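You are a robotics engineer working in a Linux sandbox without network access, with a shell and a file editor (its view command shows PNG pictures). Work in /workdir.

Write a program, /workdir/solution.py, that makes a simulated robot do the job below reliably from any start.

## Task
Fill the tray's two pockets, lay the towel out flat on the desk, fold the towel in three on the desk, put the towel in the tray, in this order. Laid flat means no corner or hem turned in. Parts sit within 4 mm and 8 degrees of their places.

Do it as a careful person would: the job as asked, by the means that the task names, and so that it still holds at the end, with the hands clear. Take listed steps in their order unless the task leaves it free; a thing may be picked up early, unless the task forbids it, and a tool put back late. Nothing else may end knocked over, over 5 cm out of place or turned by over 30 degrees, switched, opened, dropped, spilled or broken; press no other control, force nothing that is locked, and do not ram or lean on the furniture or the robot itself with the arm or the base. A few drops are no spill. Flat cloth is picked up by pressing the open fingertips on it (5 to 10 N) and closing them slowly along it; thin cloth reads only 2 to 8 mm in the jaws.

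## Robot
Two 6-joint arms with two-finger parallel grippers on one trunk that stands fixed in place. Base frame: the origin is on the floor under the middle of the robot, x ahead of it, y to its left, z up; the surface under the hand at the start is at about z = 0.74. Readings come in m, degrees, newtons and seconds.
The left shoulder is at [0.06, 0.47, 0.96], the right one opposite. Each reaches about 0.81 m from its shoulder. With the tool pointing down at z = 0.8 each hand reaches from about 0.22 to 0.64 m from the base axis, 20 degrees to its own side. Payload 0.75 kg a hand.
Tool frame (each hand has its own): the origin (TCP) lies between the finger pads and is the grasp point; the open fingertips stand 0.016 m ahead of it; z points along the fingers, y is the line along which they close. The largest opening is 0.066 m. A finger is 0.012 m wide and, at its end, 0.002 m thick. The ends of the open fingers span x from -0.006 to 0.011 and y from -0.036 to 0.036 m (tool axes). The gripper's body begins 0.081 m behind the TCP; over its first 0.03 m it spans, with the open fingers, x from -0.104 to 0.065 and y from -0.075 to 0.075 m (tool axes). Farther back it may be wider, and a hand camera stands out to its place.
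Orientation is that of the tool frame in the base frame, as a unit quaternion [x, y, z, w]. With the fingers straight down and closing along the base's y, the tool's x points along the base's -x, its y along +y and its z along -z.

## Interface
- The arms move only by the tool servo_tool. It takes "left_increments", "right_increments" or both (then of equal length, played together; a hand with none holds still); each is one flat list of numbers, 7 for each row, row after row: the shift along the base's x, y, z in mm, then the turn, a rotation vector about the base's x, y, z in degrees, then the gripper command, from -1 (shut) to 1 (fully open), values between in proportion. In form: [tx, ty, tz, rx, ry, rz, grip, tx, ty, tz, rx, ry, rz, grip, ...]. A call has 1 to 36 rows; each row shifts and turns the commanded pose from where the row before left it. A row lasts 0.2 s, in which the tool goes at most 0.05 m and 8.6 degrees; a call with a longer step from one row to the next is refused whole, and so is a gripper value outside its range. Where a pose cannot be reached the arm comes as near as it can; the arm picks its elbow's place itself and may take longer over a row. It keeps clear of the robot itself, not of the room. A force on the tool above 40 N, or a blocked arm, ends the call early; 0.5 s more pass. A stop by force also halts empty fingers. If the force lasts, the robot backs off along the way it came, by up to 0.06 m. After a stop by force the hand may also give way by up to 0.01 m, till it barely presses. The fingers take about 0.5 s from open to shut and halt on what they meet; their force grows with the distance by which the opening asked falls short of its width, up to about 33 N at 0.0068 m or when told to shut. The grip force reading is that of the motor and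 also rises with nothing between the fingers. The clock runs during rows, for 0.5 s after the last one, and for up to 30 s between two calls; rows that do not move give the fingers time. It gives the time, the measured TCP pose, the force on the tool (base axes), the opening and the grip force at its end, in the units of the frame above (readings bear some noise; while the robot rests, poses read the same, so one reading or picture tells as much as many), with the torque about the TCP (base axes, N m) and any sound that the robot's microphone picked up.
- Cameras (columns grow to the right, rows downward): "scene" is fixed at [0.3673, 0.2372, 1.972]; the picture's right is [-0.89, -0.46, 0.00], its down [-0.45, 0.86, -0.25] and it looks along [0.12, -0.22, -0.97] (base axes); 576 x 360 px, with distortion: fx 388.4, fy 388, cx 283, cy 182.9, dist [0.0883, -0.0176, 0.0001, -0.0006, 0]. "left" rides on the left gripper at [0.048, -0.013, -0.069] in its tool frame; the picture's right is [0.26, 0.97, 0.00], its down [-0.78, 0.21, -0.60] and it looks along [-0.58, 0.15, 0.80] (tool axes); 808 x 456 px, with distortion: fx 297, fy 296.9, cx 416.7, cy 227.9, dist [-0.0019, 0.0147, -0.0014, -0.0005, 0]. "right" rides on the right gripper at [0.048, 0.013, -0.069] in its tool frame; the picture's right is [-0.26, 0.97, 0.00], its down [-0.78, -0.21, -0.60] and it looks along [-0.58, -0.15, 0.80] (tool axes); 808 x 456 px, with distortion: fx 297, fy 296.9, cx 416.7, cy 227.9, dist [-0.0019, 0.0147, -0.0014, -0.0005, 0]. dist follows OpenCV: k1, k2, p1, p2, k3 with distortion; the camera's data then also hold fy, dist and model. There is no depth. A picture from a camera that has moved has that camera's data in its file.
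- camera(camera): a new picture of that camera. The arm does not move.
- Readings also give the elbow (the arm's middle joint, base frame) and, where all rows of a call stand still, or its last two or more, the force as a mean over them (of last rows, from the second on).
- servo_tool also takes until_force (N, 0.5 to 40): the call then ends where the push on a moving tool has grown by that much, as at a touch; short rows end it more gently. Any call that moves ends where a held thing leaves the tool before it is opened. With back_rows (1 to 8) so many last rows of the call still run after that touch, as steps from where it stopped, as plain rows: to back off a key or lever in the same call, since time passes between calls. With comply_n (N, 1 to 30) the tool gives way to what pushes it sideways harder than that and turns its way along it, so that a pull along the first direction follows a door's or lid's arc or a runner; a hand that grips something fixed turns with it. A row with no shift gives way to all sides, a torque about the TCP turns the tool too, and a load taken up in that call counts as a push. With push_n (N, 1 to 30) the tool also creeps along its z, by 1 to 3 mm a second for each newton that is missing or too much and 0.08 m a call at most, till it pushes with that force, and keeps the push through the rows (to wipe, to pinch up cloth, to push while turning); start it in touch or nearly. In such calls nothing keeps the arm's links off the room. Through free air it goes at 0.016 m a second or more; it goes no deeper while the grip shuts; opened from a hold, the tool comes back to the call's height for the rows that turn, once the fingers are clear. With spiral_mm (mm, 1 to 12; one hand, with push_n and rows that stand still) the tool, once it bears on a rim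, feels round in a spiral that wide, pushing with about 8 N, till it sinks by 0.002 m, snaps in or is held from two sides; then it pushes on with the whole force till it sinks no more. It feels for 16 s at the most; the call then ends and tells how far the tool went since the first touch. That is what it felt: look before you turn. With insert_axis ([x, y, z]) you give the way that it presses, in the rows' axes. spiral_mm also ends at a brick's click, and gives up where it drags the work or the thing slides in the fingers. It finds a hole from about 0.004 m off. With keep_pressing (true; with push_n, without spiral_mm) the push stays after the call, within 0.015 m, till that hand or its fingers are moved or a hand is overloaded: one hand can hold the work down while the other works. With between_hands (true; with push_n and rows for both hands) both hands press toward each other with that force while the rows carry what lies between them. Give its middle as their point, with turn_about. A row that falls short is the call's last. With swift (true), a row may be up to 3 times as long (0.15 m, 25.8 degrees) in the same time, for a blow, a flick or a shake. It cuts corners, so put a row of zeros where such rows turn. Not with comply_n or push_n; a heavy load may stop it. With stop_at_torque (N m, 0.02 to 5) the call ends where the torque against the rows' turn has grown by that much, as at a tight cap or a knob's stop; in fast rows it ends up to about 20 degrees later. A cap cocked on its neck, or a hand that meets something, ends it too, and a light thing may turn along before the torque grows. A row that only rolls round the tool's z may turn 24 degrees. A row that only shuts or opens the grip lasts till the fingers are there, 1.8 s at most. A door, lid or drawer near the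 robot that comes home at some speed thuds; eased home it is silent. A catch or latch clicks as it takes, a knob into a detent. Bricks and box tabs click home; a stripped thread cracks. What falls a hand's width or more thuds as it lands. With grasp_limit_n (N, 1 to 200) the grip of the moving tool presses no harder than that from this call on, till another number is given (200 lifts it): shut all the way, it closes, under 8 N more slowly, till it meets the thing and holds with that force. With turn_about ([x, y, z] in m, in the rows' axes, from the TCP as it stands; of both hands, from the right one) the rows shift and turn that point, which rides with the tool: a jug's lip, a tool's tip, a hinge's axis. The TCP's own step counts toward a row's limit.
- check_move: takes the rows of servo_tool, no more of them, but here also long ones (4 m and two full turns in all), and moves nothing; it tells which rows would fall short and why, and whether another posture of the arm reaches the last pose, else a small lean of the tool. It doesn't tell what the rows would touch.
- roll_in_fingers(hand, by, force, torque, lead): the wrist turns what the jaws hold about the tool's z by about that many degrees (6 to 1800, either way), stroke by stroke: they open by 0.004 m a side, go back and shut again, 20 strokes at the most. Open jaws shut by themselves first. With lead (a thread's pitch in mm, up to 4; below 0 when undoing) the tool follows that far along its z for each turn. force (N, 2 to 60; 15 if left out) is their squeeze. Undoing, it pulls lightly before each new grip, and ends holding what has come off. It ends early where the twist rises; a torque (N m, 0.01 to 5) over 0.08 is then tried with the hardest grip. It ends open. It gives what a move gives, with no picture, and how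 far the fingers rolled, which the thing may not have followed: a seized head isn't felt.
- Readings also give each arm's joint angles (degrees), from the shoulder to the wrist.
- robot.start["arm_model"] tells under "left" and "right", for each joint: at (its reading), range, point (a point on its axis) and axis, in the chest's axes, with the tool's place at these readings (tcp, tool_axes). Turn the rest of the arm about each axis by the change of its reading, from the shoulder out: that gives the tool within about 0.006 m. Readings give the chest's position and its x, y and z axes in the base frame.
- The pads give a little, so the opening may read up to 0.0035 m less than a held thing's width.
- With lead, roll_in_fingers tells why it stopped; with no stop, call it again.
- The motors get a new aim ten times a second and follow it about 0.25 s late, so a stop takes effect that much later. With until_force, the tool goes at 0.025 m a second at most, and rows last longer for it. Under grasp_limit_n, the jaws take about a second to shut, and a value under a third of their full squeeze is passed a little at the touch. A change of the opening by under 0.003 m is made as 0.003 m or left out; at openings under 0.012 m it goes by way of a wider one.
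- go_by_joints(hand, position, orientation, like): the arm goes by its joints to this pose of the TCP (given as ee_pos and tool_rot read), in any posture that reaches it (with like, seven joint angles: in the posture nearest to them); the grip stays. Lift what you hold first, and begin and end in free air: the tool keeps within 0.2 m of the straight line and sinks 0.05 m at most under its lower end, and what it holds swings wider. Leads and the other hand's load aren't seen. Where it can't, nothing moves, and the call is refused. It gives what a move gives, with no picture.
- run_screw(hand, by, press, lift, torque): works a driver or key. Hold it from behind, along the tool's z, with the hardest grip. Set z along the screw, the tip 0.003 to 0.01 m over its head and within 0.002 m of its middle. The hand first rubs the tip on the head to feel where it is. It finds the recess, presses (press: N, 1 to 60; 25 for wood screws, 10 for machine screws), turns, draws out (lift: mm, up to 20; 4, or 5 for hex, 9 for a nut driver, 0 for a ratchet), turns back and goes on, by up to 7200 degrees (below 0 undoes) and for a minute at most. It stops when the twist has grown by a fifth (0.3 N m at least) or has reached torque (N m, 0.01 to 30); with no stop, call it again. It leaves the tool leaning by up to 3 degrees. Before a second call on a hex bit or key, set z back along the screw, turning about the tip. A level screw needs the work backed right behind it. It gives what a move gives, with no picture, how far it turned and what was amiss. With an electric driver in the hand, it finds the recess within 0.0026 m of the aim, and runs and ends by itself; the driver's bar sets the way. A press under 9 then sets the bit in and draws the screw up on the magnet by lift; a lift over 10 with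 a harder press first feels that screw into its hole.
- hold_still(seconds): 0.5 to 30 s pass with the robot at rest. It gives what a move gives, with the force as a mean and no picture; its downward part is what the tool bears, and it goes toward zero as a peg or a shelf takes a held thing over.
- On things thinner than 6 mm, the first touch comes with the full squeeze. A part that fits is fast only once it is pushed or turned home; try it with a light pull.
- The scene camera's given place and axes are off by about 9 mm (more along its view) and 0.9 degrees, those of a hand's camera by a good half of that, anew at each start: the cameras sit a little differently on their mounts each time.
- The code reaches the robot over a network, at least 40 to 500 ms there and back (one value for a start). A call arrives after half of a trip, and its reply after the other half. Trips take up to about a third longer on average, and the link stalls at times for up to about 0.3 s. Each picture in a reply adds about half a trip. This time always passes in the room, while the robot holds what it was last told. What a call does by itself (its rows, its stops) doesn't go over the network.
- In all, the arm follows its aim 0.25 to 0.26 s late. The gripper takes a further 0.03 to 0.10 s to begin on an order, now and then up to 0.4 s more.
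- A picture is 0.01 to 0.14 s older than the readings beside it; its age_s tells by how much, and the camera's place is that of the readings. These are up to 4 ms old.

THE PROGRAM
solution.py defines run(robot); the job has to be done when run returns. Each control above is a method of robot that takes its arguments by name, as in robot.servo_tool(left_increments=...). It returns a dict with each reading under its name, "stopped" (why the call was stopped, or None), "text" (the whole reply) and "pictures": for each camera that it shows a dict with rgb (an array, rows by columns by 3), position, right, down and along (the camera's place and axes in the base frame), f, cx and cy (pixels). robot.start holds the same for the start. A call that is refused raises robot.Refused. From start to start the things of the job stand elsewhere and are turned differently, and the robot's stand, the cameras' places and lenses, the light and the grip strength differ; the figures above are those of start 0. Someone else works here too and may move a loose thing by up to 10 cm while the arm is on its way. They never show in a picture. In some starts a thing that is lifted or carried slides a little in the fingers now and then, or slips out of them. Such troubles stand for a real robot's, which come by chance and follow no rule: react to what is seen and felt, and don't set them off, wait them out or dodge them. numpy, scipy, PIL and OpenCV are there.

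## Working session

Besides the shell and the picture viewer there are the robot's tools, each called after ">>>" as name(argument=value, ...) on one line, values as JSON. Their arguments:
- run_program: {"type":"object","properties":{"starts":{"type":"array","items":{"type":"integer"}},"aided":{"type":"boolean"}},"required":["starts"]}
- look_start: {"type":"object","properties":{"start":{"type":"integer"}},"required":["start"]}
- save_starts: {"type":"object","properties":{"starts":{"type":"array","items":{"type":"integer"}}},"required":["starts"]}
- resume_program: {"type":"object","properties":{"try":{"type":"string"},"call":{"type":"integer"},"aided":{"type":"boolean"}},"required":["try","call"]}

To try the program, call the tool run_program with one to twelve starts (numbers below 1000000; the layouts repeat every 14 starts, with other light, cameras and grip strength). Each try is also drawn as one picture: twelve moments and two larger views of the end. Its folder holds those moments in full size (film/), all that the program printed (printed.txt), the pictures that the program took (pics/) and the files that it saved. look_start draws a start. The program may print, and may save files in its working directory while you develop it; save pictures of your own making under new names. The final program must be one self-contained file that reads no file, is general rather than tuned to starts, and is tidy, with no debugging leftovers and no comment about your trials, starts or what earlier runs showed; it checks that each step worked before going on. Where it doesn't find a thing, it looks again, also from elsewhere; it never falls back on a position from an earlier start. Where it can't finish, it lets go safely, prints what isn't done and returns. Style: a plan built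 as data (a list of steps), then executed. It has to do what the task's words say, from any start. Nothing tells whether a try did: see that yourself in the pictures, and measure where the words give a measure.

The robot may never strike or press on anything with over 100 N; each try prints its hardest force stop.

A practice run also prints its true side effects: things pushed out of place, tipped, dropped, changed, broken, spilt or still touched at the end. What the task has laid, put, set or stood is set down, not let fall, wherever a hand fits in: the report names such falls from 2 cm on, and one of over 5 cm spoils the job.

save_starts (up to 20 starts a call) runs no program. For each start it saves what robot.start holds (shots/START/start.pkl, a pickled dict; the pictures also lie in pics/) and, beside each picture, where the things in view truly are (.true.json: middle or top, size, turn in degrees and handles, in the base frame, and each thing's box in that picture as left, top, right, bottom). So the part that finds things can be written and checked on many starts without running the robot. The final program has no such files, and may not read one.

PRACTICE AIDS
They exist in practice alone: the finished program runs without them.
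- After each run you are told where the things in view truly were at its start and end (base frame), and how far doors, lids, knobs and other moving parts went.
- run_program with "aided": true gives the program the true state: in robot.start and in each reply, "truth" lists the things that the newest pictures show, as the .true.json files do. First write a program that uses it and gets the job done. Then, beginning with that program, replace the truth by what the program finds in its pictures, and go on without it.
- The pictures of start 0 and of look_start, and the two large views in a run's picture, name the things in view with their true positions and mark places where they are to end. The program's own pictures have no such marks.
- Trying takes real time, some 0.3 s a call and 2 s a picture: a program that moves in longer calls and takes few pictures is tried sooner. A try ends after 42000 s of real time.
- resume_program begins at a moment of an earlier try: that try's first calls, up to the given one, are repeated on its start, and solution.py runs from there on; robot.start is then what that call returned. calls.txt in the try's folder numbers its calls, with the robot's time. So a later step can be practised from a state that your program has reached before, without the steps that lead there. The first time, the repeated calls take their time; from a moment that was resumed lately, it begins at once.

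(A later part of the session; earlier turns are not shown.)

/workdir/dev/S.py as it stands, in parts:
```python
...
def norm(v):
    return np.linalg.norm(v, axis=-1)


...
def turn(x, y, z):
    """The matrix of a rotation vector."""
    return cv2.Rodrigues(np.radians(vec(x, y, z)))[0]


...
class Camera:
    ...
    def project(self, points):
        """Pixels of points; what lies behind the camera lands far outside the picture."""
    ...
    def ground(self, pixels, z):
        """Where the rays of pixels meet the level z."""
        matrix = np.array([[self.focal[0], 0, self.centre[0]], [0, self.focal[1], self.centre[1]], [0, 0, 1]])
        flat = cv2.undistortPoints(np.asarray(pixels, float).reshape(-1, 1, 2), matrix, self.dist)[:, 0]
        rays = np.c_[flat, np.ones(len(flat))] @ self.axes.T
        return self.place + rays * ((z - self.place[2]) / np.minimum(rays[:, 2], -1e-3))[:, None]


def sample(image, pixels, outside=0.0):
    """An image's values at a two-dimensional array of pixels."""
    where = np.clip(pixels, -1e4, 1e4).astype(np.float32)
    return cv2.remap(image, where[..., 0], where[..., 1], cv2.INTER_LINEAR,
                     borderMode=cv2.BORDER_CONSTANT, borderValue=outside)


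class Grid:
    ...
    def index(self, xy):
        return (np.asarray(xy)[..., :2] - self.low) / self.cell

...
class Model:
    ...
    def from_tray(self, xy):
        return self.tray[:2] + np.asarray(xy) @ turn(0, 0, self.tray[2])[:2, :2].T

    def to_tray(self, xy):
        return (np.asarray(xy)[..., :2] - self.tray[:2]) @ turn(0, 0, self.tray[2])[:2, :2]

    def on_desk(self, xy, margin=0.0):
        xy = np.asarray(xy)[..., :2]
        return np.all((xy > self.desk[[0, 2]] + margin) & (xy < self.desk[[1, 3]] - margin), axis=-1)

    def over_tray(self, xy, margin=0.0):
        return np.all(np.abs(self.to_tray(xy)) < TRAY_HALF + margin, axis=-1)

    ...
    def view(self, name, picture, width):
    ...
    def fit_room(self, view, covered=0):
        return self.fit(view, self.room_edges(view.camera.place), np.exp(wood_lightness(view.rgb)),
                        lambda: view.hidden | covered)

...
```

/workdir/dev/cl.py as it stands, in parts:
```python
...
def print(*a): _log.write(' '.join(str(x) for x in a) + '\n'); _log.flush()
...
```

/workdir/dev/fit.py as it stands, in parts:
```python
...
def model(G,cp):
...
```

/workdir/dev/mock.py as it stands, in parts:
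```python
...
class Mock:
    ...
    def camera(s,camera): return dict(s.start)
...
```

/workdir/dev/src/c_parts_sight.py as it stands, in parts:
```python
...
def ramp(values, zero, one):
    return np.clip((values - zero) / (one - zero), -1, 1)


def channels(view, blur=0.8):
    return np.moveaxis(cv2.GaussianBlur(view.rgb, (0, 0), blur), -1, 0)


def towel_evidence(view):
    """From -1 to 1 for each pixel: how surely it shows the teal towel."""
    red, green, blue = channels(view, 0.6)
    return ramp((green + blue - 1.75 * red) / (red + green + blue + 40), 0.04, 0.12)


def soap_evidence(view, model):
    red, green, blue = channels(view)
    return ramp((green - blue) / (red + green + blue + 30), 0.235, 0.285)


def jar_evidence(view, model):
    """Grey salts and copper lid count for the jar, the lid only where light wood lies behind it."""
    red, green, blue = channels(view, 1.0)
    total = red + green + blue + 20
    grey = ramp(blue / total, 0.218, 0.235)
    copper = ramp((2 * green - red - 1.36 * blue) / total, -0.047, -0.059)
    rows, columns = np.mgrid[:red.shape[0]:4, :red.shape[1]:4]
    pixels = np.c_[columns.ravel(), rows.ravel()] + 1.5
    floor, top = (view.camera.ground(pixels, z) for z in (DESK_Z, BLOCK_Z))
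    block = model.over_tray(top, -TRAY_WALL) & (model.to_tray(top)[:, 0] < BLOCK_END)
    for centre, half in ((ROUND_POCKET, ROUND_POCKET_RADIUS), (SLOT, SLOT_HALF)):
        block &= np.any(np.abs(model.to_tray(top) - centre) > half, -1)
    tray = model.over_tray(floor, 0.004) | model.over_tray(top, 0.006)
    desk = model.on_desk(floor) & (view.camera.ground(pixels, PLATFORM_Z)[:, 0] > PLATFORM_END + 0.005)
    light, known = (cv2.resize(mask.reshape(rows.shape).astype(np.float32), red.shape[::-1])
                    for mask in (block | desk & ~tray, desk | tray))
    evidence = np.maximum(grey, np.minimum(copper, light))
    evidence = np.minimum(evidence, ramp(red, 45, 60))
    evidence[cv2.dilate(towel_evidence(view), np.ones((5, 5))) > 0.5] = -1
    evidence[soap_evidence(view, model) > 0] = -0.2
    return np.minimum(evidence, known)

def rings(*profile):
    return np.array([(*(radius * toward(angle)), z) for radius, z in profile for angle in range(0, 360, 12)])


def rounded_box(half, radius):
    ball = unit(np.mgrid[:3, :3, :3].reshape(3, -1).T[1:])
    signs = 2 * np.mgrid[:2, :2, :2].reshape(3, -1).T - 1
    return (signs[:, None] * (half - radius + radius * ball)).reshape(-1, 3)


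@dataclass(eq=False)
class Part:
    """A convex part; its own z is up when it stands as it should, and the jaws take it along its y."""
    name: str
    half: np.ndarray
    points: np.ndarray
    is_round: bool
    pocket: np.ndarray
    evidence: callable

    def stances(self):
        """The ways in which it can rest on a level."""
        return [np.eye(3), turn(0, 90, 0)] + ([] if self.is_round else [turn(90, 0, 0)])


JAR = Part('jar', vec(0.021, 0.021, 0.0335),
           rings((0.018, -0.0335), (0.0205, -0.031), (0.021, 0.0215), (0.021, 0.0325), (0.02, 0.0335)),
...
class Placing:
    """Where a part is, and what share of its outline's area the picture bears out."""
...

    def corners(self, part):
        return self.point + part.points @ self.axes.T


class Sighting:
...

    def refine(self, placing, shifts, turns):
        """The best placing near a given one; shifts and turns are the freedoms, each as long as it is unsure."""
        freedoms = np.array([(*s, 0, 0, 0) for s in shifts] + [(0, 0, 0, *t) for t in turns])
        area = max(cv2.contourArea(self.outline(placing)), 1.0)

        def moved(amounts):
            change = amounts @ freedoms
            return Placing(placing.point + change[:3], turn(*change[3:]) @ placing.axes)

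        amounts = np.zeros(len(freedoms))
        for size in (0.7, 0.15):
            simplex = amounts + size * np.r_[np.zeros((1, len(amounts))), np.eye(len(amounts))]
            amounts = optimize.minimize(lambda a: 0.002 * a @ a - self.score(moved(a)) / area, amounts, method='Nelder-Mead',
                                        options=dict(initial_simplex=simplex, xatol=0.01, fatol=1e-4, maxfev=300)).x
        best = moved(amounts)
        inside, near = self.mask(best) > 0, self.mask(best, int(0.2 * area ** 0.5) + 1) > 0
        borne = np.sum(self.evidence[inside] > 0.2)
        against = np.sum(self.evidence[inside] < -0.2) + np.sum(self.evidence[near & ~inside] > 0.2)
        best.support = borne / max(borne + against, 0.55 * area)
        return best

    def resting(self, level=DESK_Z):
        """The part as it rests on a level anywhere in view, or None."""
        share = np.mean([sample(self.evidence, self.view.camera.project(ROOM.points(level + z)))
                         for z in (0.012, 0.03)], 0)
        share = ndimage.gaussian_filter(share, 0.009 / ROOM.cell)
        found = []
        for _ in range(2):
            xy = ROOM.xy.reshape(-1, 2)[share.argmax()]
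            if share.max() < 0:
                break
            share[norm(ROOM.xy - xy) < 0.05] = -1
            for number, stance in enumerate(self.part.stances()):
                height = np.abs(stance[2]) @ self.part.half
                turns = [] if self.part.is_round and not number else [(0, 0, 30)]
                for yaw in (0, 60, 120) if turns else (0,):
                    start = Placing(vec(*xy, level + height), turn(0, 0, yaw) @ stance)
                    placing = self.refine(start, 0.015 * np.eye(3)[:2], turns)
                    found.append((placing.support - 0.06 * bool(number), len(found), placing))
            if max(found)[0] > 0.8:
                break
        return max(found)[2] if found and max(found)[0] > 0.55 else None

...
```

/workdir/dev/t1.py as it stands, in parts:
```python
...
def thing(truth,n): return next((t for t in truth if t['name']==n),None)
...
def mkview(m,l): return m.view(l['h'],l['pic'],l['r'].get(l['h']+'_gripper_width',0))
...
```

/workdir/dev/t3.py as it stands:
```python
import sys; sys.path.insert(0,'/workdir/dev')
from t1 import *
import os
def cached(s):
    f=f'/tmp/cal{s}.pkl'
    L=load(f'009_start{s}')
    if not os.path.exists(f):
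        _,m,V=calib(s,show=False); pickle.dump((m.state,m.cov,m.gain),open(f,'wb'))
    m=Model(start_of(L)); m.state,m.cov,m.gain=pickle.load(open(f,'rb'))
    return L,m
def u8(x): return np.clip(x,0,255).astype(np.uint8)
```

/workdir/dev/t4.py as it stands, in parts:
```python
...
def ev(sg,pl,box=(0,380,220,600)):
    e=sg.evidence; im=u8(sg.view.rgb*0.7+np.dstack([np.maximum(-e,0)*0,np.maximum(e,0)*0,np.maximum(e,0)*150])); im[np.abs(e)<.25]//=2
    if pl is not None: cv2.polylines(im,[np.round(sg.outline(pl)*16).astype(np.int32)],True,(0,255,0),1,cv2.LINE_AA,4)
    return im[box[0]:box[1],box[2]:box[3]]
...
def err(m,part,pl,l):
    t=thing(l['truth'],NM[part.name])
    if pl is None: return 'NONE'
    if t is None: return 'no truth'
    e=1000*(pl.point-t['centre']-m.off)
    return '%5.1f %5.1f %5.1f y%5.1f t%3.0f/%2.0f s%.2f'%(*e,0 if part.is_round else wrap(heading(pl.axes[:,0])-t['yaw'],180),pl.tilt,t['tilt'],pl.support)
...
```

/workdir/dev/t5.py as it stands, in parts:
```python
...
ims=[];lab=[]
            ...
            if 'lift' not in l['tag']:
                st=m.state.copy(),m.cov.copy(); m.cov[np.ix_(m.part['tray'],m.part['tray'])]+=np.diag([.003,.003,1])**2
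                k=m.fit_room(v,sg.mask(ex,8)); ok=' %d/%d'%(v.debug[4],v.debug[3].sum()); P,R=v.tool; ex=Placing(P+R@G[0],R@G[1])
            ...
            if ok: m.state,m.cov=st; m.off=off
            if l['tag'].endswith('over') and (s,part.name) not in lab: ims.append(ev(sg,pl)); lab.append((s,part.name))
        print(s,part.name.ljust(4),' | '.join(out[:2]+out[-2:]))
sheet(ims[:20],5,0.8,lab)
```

View /workdir/dev/v.png

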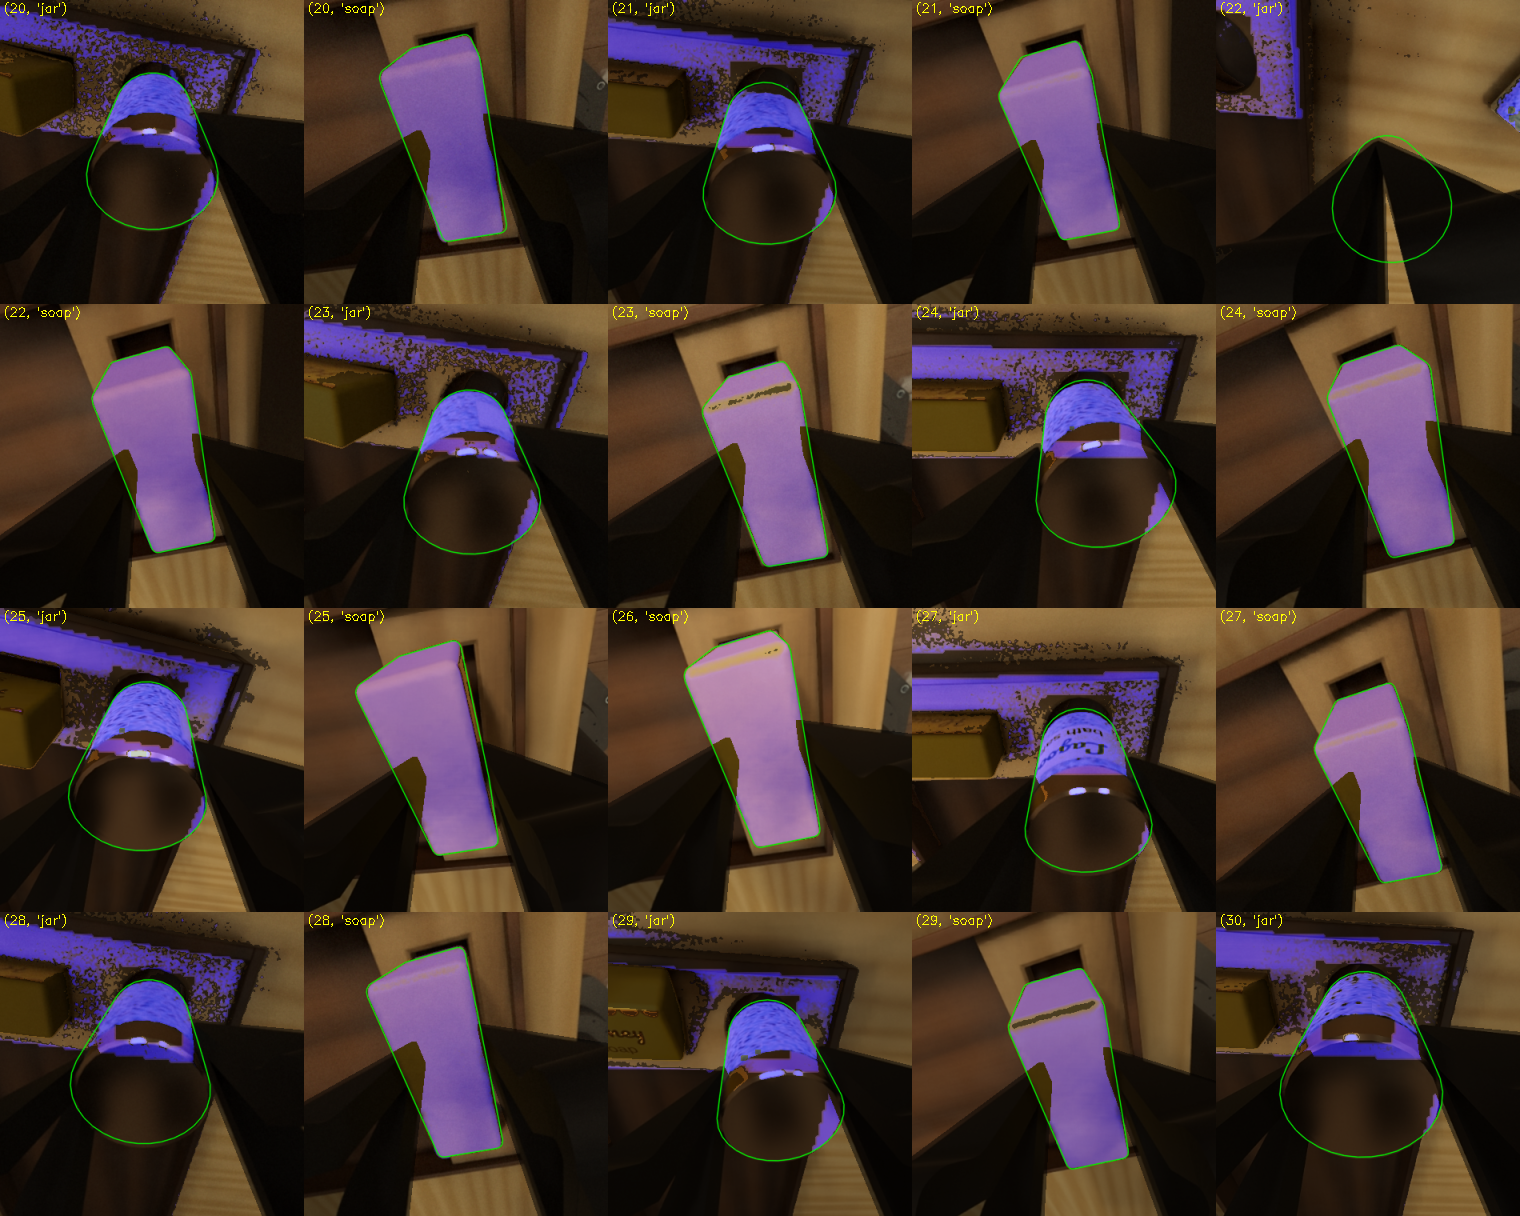

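```bash
cd /workdir; python3 - <<'E'
s=open('dev/src/c_parts_sight.py').read()
i=s.index('def soap_evidence'); j=s.index('def rings')
s=s[:i]+'''def soap_evidence(view, model):
    red, green, blue = channels(view)
    return [ramp((green - blue) / (red + green + blue + 30), 0.235, 0.285)]


def jar_evidence(view, model):
    """The evidence for the jar's body and that for its lid, whose copper is told from the desk's wood alone."""
    red, green, blue = channels(view, 1.0)
    total = red + green + blue + 20
    grey = np.minimum(ramp(blue / total, 0.218, 0.235), ramp(red, 45, 60))
    copper = np.minimum(ramp((2 * green - red - 1.36 * blue) / total, -0.047, -0.059), ramp(red, 45, 60))
    rows, columns = np.mgrid[:red.shape[0]:4, :red.shape[1]:4]
    floor, rim, platform = (view.camera.ground(np.c_[columns.ravel(), rows.ravel()] + 1.5, z)
                            for z in (DESK_Z, RIM_Z, PLATFORM_Z))
    tray = model.over_tray(floor, 0.004) | model.over_tray(rim, 0.004)
    desk = model.on_desk(floor) & (platform[:, 0] > PLATFORM_END + 0.005) & ~tray
    tray, desk = (cv2.resize(mask.reshape(rows.shape).astype(np.float32), red.shape[::-1]) > 0.5 for mask in (tray, desk))
    either = np.maximum(grey, copper)
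    body = np.select([desk, tray], [np.maximum(grey, 0.8 * copper), grey], np.minimum(either, 0))
    lid = np.select([desk, tray], [either, np.maximum(grey, 0) * ramp(red, 215, 235)], np.minimum(either, 0))
    towel, soap = cv2.dilate(towel_evidence(view), np.ones((5, 5))) > 0.5, soap_evidence(view, model)[0] > 0
    return [np.select([towel, soap], [-1, -0.2], layer) for layer in (body, lid)]


'''+s[j:]
s=s.replace('''    """A convex part; its own z is up when it stands as it should, and the jaws take it along its y."""
    name: str
    half: np.ndarray
    points: np.ndarray
''','''    """A convex part whose own z is up when it stands as it should.

    Its layers are the points of the whole and of a cap on it; evidence gives a picture for each.
    """
    name: str
    half: np.ndarray
    layers: list
''')
i=s.index("JAR = Part"); j=s.index("@dataclass\nclass Placing")
s=s[:i]+'''JAR_LID = rings((0.021, 0.0215), (0.021, 0.0325), (0.02, 0.0335))
JAR = Part('jar', vec(0.021, 0.021, 0.0335), [np.r_[rings((0.018, -0.0335), (0.0205, -0.031)), JAR_LID], JAR_LID],
           True, ROUND_POCKET, jar_evidence)
SOAP = Part('soap', vec(0.035, 0.014, 0.025), [rounded_box(vec(0.035, 0.014, 0.025), 0.003)],
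            False, SLOT, soap_evidence)


'''+s[j:]
i=s.index("    def corners(self"); j=s.index("    def refine")
s=s[:i]+'''    def corners(self, part, layer=0):
        return self.point + part.layers[layer] @ self.axes.T


class Sighting:
    """Fits a part's outline to what one picture shows of it."""

    def __init__(self, part, view, model):
        self.part, self.view, self.model = part, view, model
        self.layers = [(layer * (1 - view.hidden)).astype(np.float32) for layer in part.evidence(view, model)]
        self.row_sums = [np.cumsum(gain, 1, dtype=float) - gain / 2 for gain in np.diff(self.layers, axis=0, prepend=0)]

    def outline(self, placing, layer=0):
        corners = placing.corners(self.part, layer)
        if norm(self.model.to_tray(placing.point) - self.part.pocket) < 0.012:
            corners[:, 2] = np.maximum(corners[:, 2], POCKET_EDGE_Z - 0.002)
        return cv2.convexHull(self.view.camera.project(corners).clip(-2000, 3000).astype(np.float32))[:, 0]

    def mask(self, placing, margin=0, layer=0):
        outline = np.round(self.outline(placing, layer)).astype(np.int32)
        mask = cv2.fillConvexPoly(np.zeros_like(self.view.hidden), outline, 1)
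        return cv2.dilate(mask, cv2.getStructuringElement(cv2.MORPH_ELLIPSE, (2 * margin + 1,) * 2))

    def score(self, placing):
        """The sum of the evidence inside the outlines, taken along their borders."""
        total = 0.0
        for layer, sums in enumerate(self.row_sums):
            loop = self.outline(placing, layer)
            loop = np.r_[loop, loop[:1]]
            length = np.r_[0, np.cumsum(norm(np.diff(loop, axis=0)))]
            x, y = (np.interp(np.linspace(0, length[-1], 241), length, values) for values in loop.T)
            x = np.clip(x, 0, sums.shape[1] - 1)
            total += ndimage.map_coordinates(sums, [(y[1:] + y[:-1]) / 2, (x[1:] + x[:-1]) / 2], order=1) @ np.diff(y)
        return total

'''+s[j:]
s=s.replace('''        borne = np.sum(self.evidence[inside] > 0.2)
        against = np.sum(self.evidence[inside] < -0.2) + np.sum(self.evidence[near & ~inside] > 0.2)
''','''        evidence = np.where(self.mask(best, 0, -1) > 0, self.layers[-1], self.layers[0])
        borne = np.sum(evidence[inside] > 0.2)
        against = np.sum(evidence[inside] < -0.2) + np.sum(evidence[near & ~inside] > 0.2)
''').replace("sample(self.evidence,","sample(self.layers[0],")
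s+='''
    def seated(self):
        """The part as it sits in or on its pocket."""
        axes = turn(0, 0, self.model.tray[2] + 90)
        expected = Placing(vec(*self.model.from_tray(self.part.pocket), TRAY_FLOOR_Z + self.part.half[2]), axes)
        return self.refine(expected, np.diag([0.002, 0.002, 0.006]), (3 * axes[:, 0], 6 * axes[:, 1]))
'''
open('dev/src/c_parts_sight.py','w').write(s)
E
sed -i 's/e=sg.evidence;/e=sg.layers[0];/' dev/t4.py
python3 - <<'E'
s=open('/workdir/dev/t5.py').read()
s=s.replace("m.cov[np.ix_(m.part['tray'],m.part['tray'])]+=np.diag([.003,.003,1])**2","")
s=s.replace("        print(s,part.name","""        for l in [l for l in L if l['tag'] in (part.name+'check',part.name+'done')]:
            v=mkview(m,l); st=m.state.copy(),m.cov.copy(); m.cov[np.ix_(m.part['tray'],m.part['tray'])]+=np.diag([.002,.002,.5])**2; m.fit_room(v); sg=Sighting(part,v,m); pl=sg.seated()
            T=thing(l['truth'],'gift tray'); off=m.off
            if T: m.off=vec(*(m.tray[:2]-T['centre'][:2]),0)
            out.append(l['tag'][-4:]+err(m,part,pl,l)); m.state,m.cov=st; m.off=off
            if part is JAR: ims.append(ev(sg,pl)); lab.append((s,l['tag']))
        print(s,part.name""").replace("out[:2]+out[-2:]","out[1:2]+out[-4:]").replace("if l['tag'].endswith('over') and (s,part.name) not in lab","if 0")
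open('/workdir/dev/t5.py','w').write(s)
E
python3 dev/t5.py 20 21 23 24 25 27 28 29 30 31 | sed 's/  */ /g;s/y 0.0 //g'
```

```text
20 jar over -0.8 4.8 0.2 t 0/ 1 s0.39 71/161 | midd -0.2 4.3 0.1 t 0/ 1 s0.36 47/139 | indo 1.1 4.2 -0.1 t 3/ 1 s0.25 21/103 | done 0.9 0.7 0.1 t 2/ 0 s0.37 | heck -6.6 -10.2 -31.2 t 16/ 0 s0.02
20 soap over -0.0 -0.0 0.8 y 1.0 t 2/ 1 s0.97 45/51 | midd -0.1 0.7 0.4 y 0.1 t 3/ 3 s0.99 47/49 | indo -0.1 2.4 -0.7 y -0.7 t 15/16 s0.99 38/59 | done 0.1 -2.7 0.3 y -0.2 t 2/16 s0.95 | heck 1.3 -0.5 -0.3 y 0.3 t 15/16 s0.94
21 jar over 1.0 0.1 0.4 t 2/ 1 s0.37 118/176 | midd 4.1 2.3 -0.3 t 4/ 1 s0.20 45/117 | indo 7.4 4.1 -5.7 t 10/ 7 s0.00 13/103 | done 1.9 0.2 -0.1 t 7/ 0 s0.07 | heck 2.2 0.5 -5.0 t 2/ 0 s0.81
21 soap over 0.4 0.1 0.8 y -0.6 t 1/ 2 s0.98 38/43 | midd 0.5 0.3 -0.1 y 0.1 t 1/ 2 s0.99 48/52 | indo 0.1 1.4 0.4 y -0.3 t 5/ 6 s0.99 57/61 | done -1.0 0.4 -0.4 y -0.1 t 2/ 0 s0.99 | heck 2.0 0.1 -2.9 t 5/ 0 s0.98
23 jar over 0.8 3.4 -0.5 t 1/ 2 s0.40 48/149 | midd 1.6 2.8 0.2 t 1/ 1 s0.36 34/113 | indo 1.4 4.0 -0.7 t 1/ 1 s0.27 27/104 | done 0.1 -0.1 2.6 t 3/ 0 s0.17 | heck 0.3 -0.2 1.5 t 0/ 0 s0.95
23 soap over 0.5 0.7 1.2 y -0.3 t 3/ 4 s0.98 50/58 | midd 0.5 0.2 0.5 y -0.2 t 4/ 4 s0.99 48/54 | indo 0.2 3.0 -0.4 y -0.1 t 16/16 s0.99 42/65 | done 0.2 1.1 -1.3 y 0.5 t 14/16 s0.99 | heck 2.9 1.6 -8.7 y 0.9 t 12/16 s0.94
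24 jar over -0.1 0.1 -0.7 t 1/ 1 s0.40 126/176 | midd 0.3 0.3 0.2 t 1/ 1 s0.34 91/140 | indo 2.3 0.7 -8.8 t 12/18 s0.18 62/118 | done 22.0 -7.5 2.9 t 42/57 s0.74 | heck 16.7 15.3 -4.1 t 45/57 s0.69
24 soap over 0.5 -0.1 1.6 y -0.3 t 2/ 3 s0.99 61/66 | midd 0.9 0.6 0.4 y 0.4 t 2/ 3 s0.99 61/66 | indo 0.8 -0.5 1.1 y 0.7 t 0/ 1 s0.99 68/70 | done 0.1 -0.6 0.9 y 1.0 t 0/ 0 s0.98 | heck 1.9 0.5 -0.5 y 1.0 t 4/ 0 s0.96
25 jar over 0.1 0.3 -0.9 t 1/ 1 s0.44 114/162 | midd 1.4 0.6 -1.5 t 1/ 1 s0.36 80/118 | indo 2.1 -0.2 -0.7 t 1/ 0 s0.29 49/92 | done 1.4 -0.4 -0.3 t 2/ 0 s0.17 | heck 8.5 -10.2 -2.2 t 8/ 0 s0.24
25 soap over 0.5 1.0 -0.1 y 0.1 t 0/ 0 s0.97 40/52 | midd 0.6 0.2 0.3 y -0.6 t 1/ 0 s0.98 52/55 | indo 0.8 -0.0 0.2 y -0.5 t 1/ 1 s0.97 46/56 | done 0.4 0.2 -0.5 y -0.0 t 1/ 1 s0.99 | heck 0.9 -0.8 -2.4 y -0.1 t 0/ 1 s0.96
27 jar over -0.9 -0.5 -0.6 t 0/ 1 s0.48 150/184 | midd 0.4 -0.7 -1.3 t 1/ 1 s0.47 79/125 | indo 2.6 1.1 -0.8 t 1/ 0 s0.38 59/115 | done 0.1 -0.1 2.6 t 2/ 0 s0.27 | heck 0.3 0.0 -0.5 t 1/ 0 s0.91
27 soap over 0.4 0.6 0.6 y -0.8 t 2/ 2 s0.99 66/76 | midd -0.5 0.2 0.2 y 0.1 t 1/ 2 s0.99 50/60 | indo -0.4 -0.4 1.2 y 1.0 t 1/ 2 s0.98 55/69 | done 1.3 -0.6 0.9 y 1.0 t 1/ 0 s0.98 | heck 3.2 -1.2 -4.2 y 1.1 t 7/ 0 s0.98
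28 jar over -0.6 0.1 0.6 t 1/ 1 s0.33 124/163 | midd 0.3 -0.2 0.2 t 1/ 1 s0.31 67/103 | indo -0.1 0.9 -0.2 t 1/ 0 s0.27 45/89 | done -0.3 0.1 2.2 t 1/ 0 s0.19 | heck 0.3 0.6 -5.2 t 1/ 0 s0.88
28 soap over 0.4 0.1 0.2 y 0.4 t 2/ 2 s0.98 41/44 | midd 0.4 0.2 -0.3 y 0.3 t 2/ 2 s0.99 36/39 | indo 0.1 0.8 0.6 y 0.2 t 2/ 2 s0.99 56/57 | done 0.2 0.2 -0.6 y -1.0 t 1/ 0 s0.98 | heck 1.8 -0.5 -0.8 y -1.1 t 5/ 0 s0.98
29 jar over -0.9 -0.5 -0.0 t 2/ 1 s0.53 135/183 | midd 1.6 0.3 -0.7 t 1/ 1 s0.37 68/123 | indo 2.0 0.0 -1.3 t 2/ 0 s0.33 59/116 | done 0.6 0.1 0.9 t 2/ 0 s0.24 | heck 6.8 -8.5 11.4 t 57/ 0 s0.78
29 soap over 0.3 0.5 0.5 y 0.2 t 3/ 3 s0.99 50/64 | midd 0.5 0.1 0.3 y -0.2 t 2/ 1 s0.99 52/58 | indo 0.9 0.1 0.1 y -0.3 t 2/ 1 s0.99 55/68 | done 6.4 -0.9 -10.0 y -0.2 t 13/59 s0.79 | heck -3.2 -0.1 4.1 y 0.4 t 25/59 s0.91
30 jar over 0.1 0.7 -0.6 t 0/ 1 s0.28 128/165 | midd 0.8 0.1 -2.6 t 2/ 1 s0.20 54/96 | indo 2.1 0.3 -3.0 t 2/ 0 s0.17 48/86 | done 1.3 -1.0 -0.3 t 4/ 0 s0.08 | heck 1.2 -0.2 -2.5 t 0/ 0 s0.90
30 soap over -0.3 0.2 0.7 y -0.2 t 1/ 1 s0.99 26/28 | midd -0.0 0.1 0.5 y -0.0 t 1/ 1 s1.00 34/38 | indo -0.3 0.2 0.3 y 0.1 t 2/ 1 s0.99 40/40 | done -0.4 0.4 -0.3 y 1.0 t 1/ 0 s0.99 | heck 1.1 -0.2 -1.8 y 1.0 t 4/ 0 s0.97
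31 jar 
31 soap over 0.3 0.5 0.4 y -0.6 t 2/ 3 s0.98 38/43 | midd 1.0 0.2 0.2 y -0.6 t 2/ 4 s0.99 44/50 | indo 0.2 0.4 0.1 y 0.6 t 11/10 s0.99 41/51 | done -0.9 -1.8 -2.2 y 0.9 t 5/17 s0.95 | heck 0.8 0.2 -1.8 y 1.3 t 15/17 s0.95
```

View /workdir/dev/v.png

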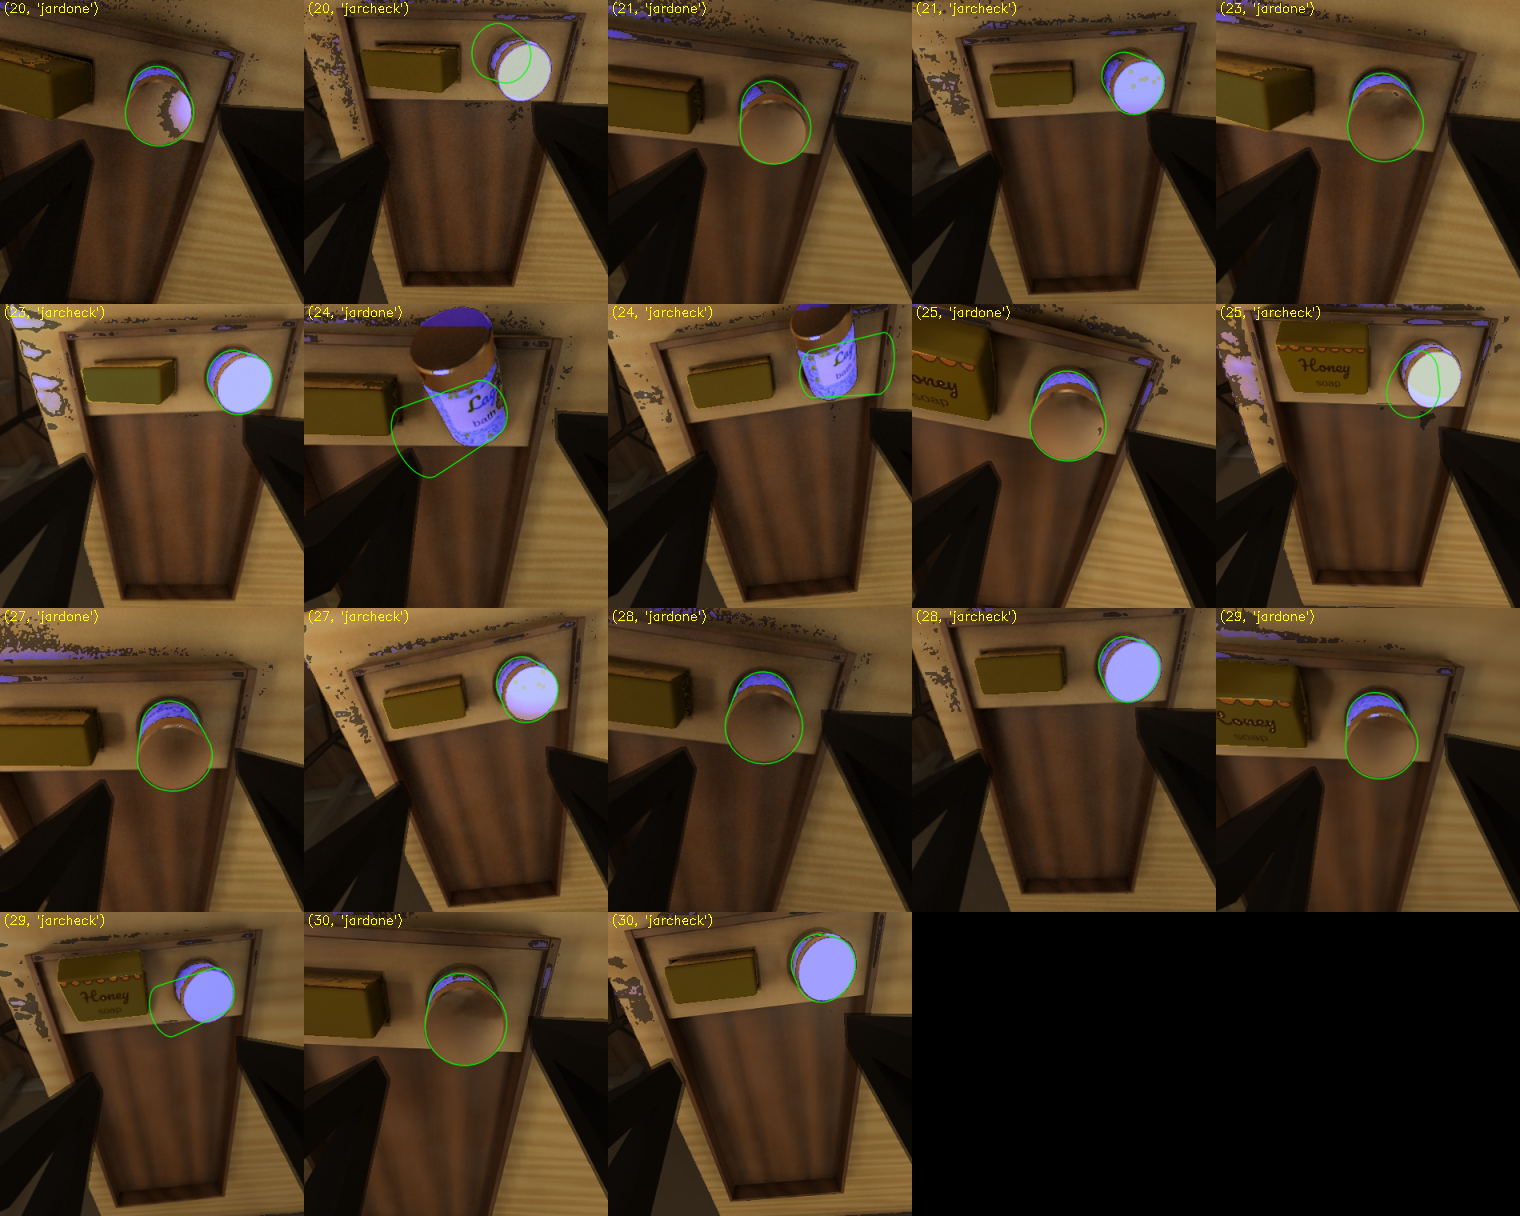

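```bash
cd /workdir && ls . dev dev/src runs | head -150
```

```text
.:
dev
pics
runs
shots
solution.py
start0

dev:
S.py
cl.py
ds.py
e1.py
e2.py
e3.py
e4.py
e5.py
e6.py
e7.py
fit.py
fit1.pkl
fit2.pkl
fit3.py
fit4.py
fitv.py
fr.py
gm.py
lg.py
lib0.py
m_left_a.png
m_left_b.png
m_right_a.png
m_right_b.png
m_scene_a.png
m_scene_b.png
mk.py
mock.py
mont.py
ov.py
pm.py
runmock.py
src
t1.py
t2.py
t3.py
t4.py
t5.py
v.png

dev/src:
a_geometry.py
b_model.py
c_parts_sight.py

runs:
002_start0
003_start1
004_start1
004_start2
004_start3
004_start4
005_start1
005_start12
005_start3
005_start8
006_start1
006_start2
006_start3
006_start4
006_start6
006_start7
006_start8
006_start9
007_start1
007_start2
007_start3
007_start4
007_start6
007_start7
007_start8
007_start9
008_start1
008_start2
008_start3
008_start4
008_start6
008_start7
008_start8
008_start9
009_start20
009_start21
009_start22
009_start23
009_start24
009_start25
009_start26
009_start27
009_start28
009_start29
009_start30
009_start31
010_start20
010_start21
010_start22
```

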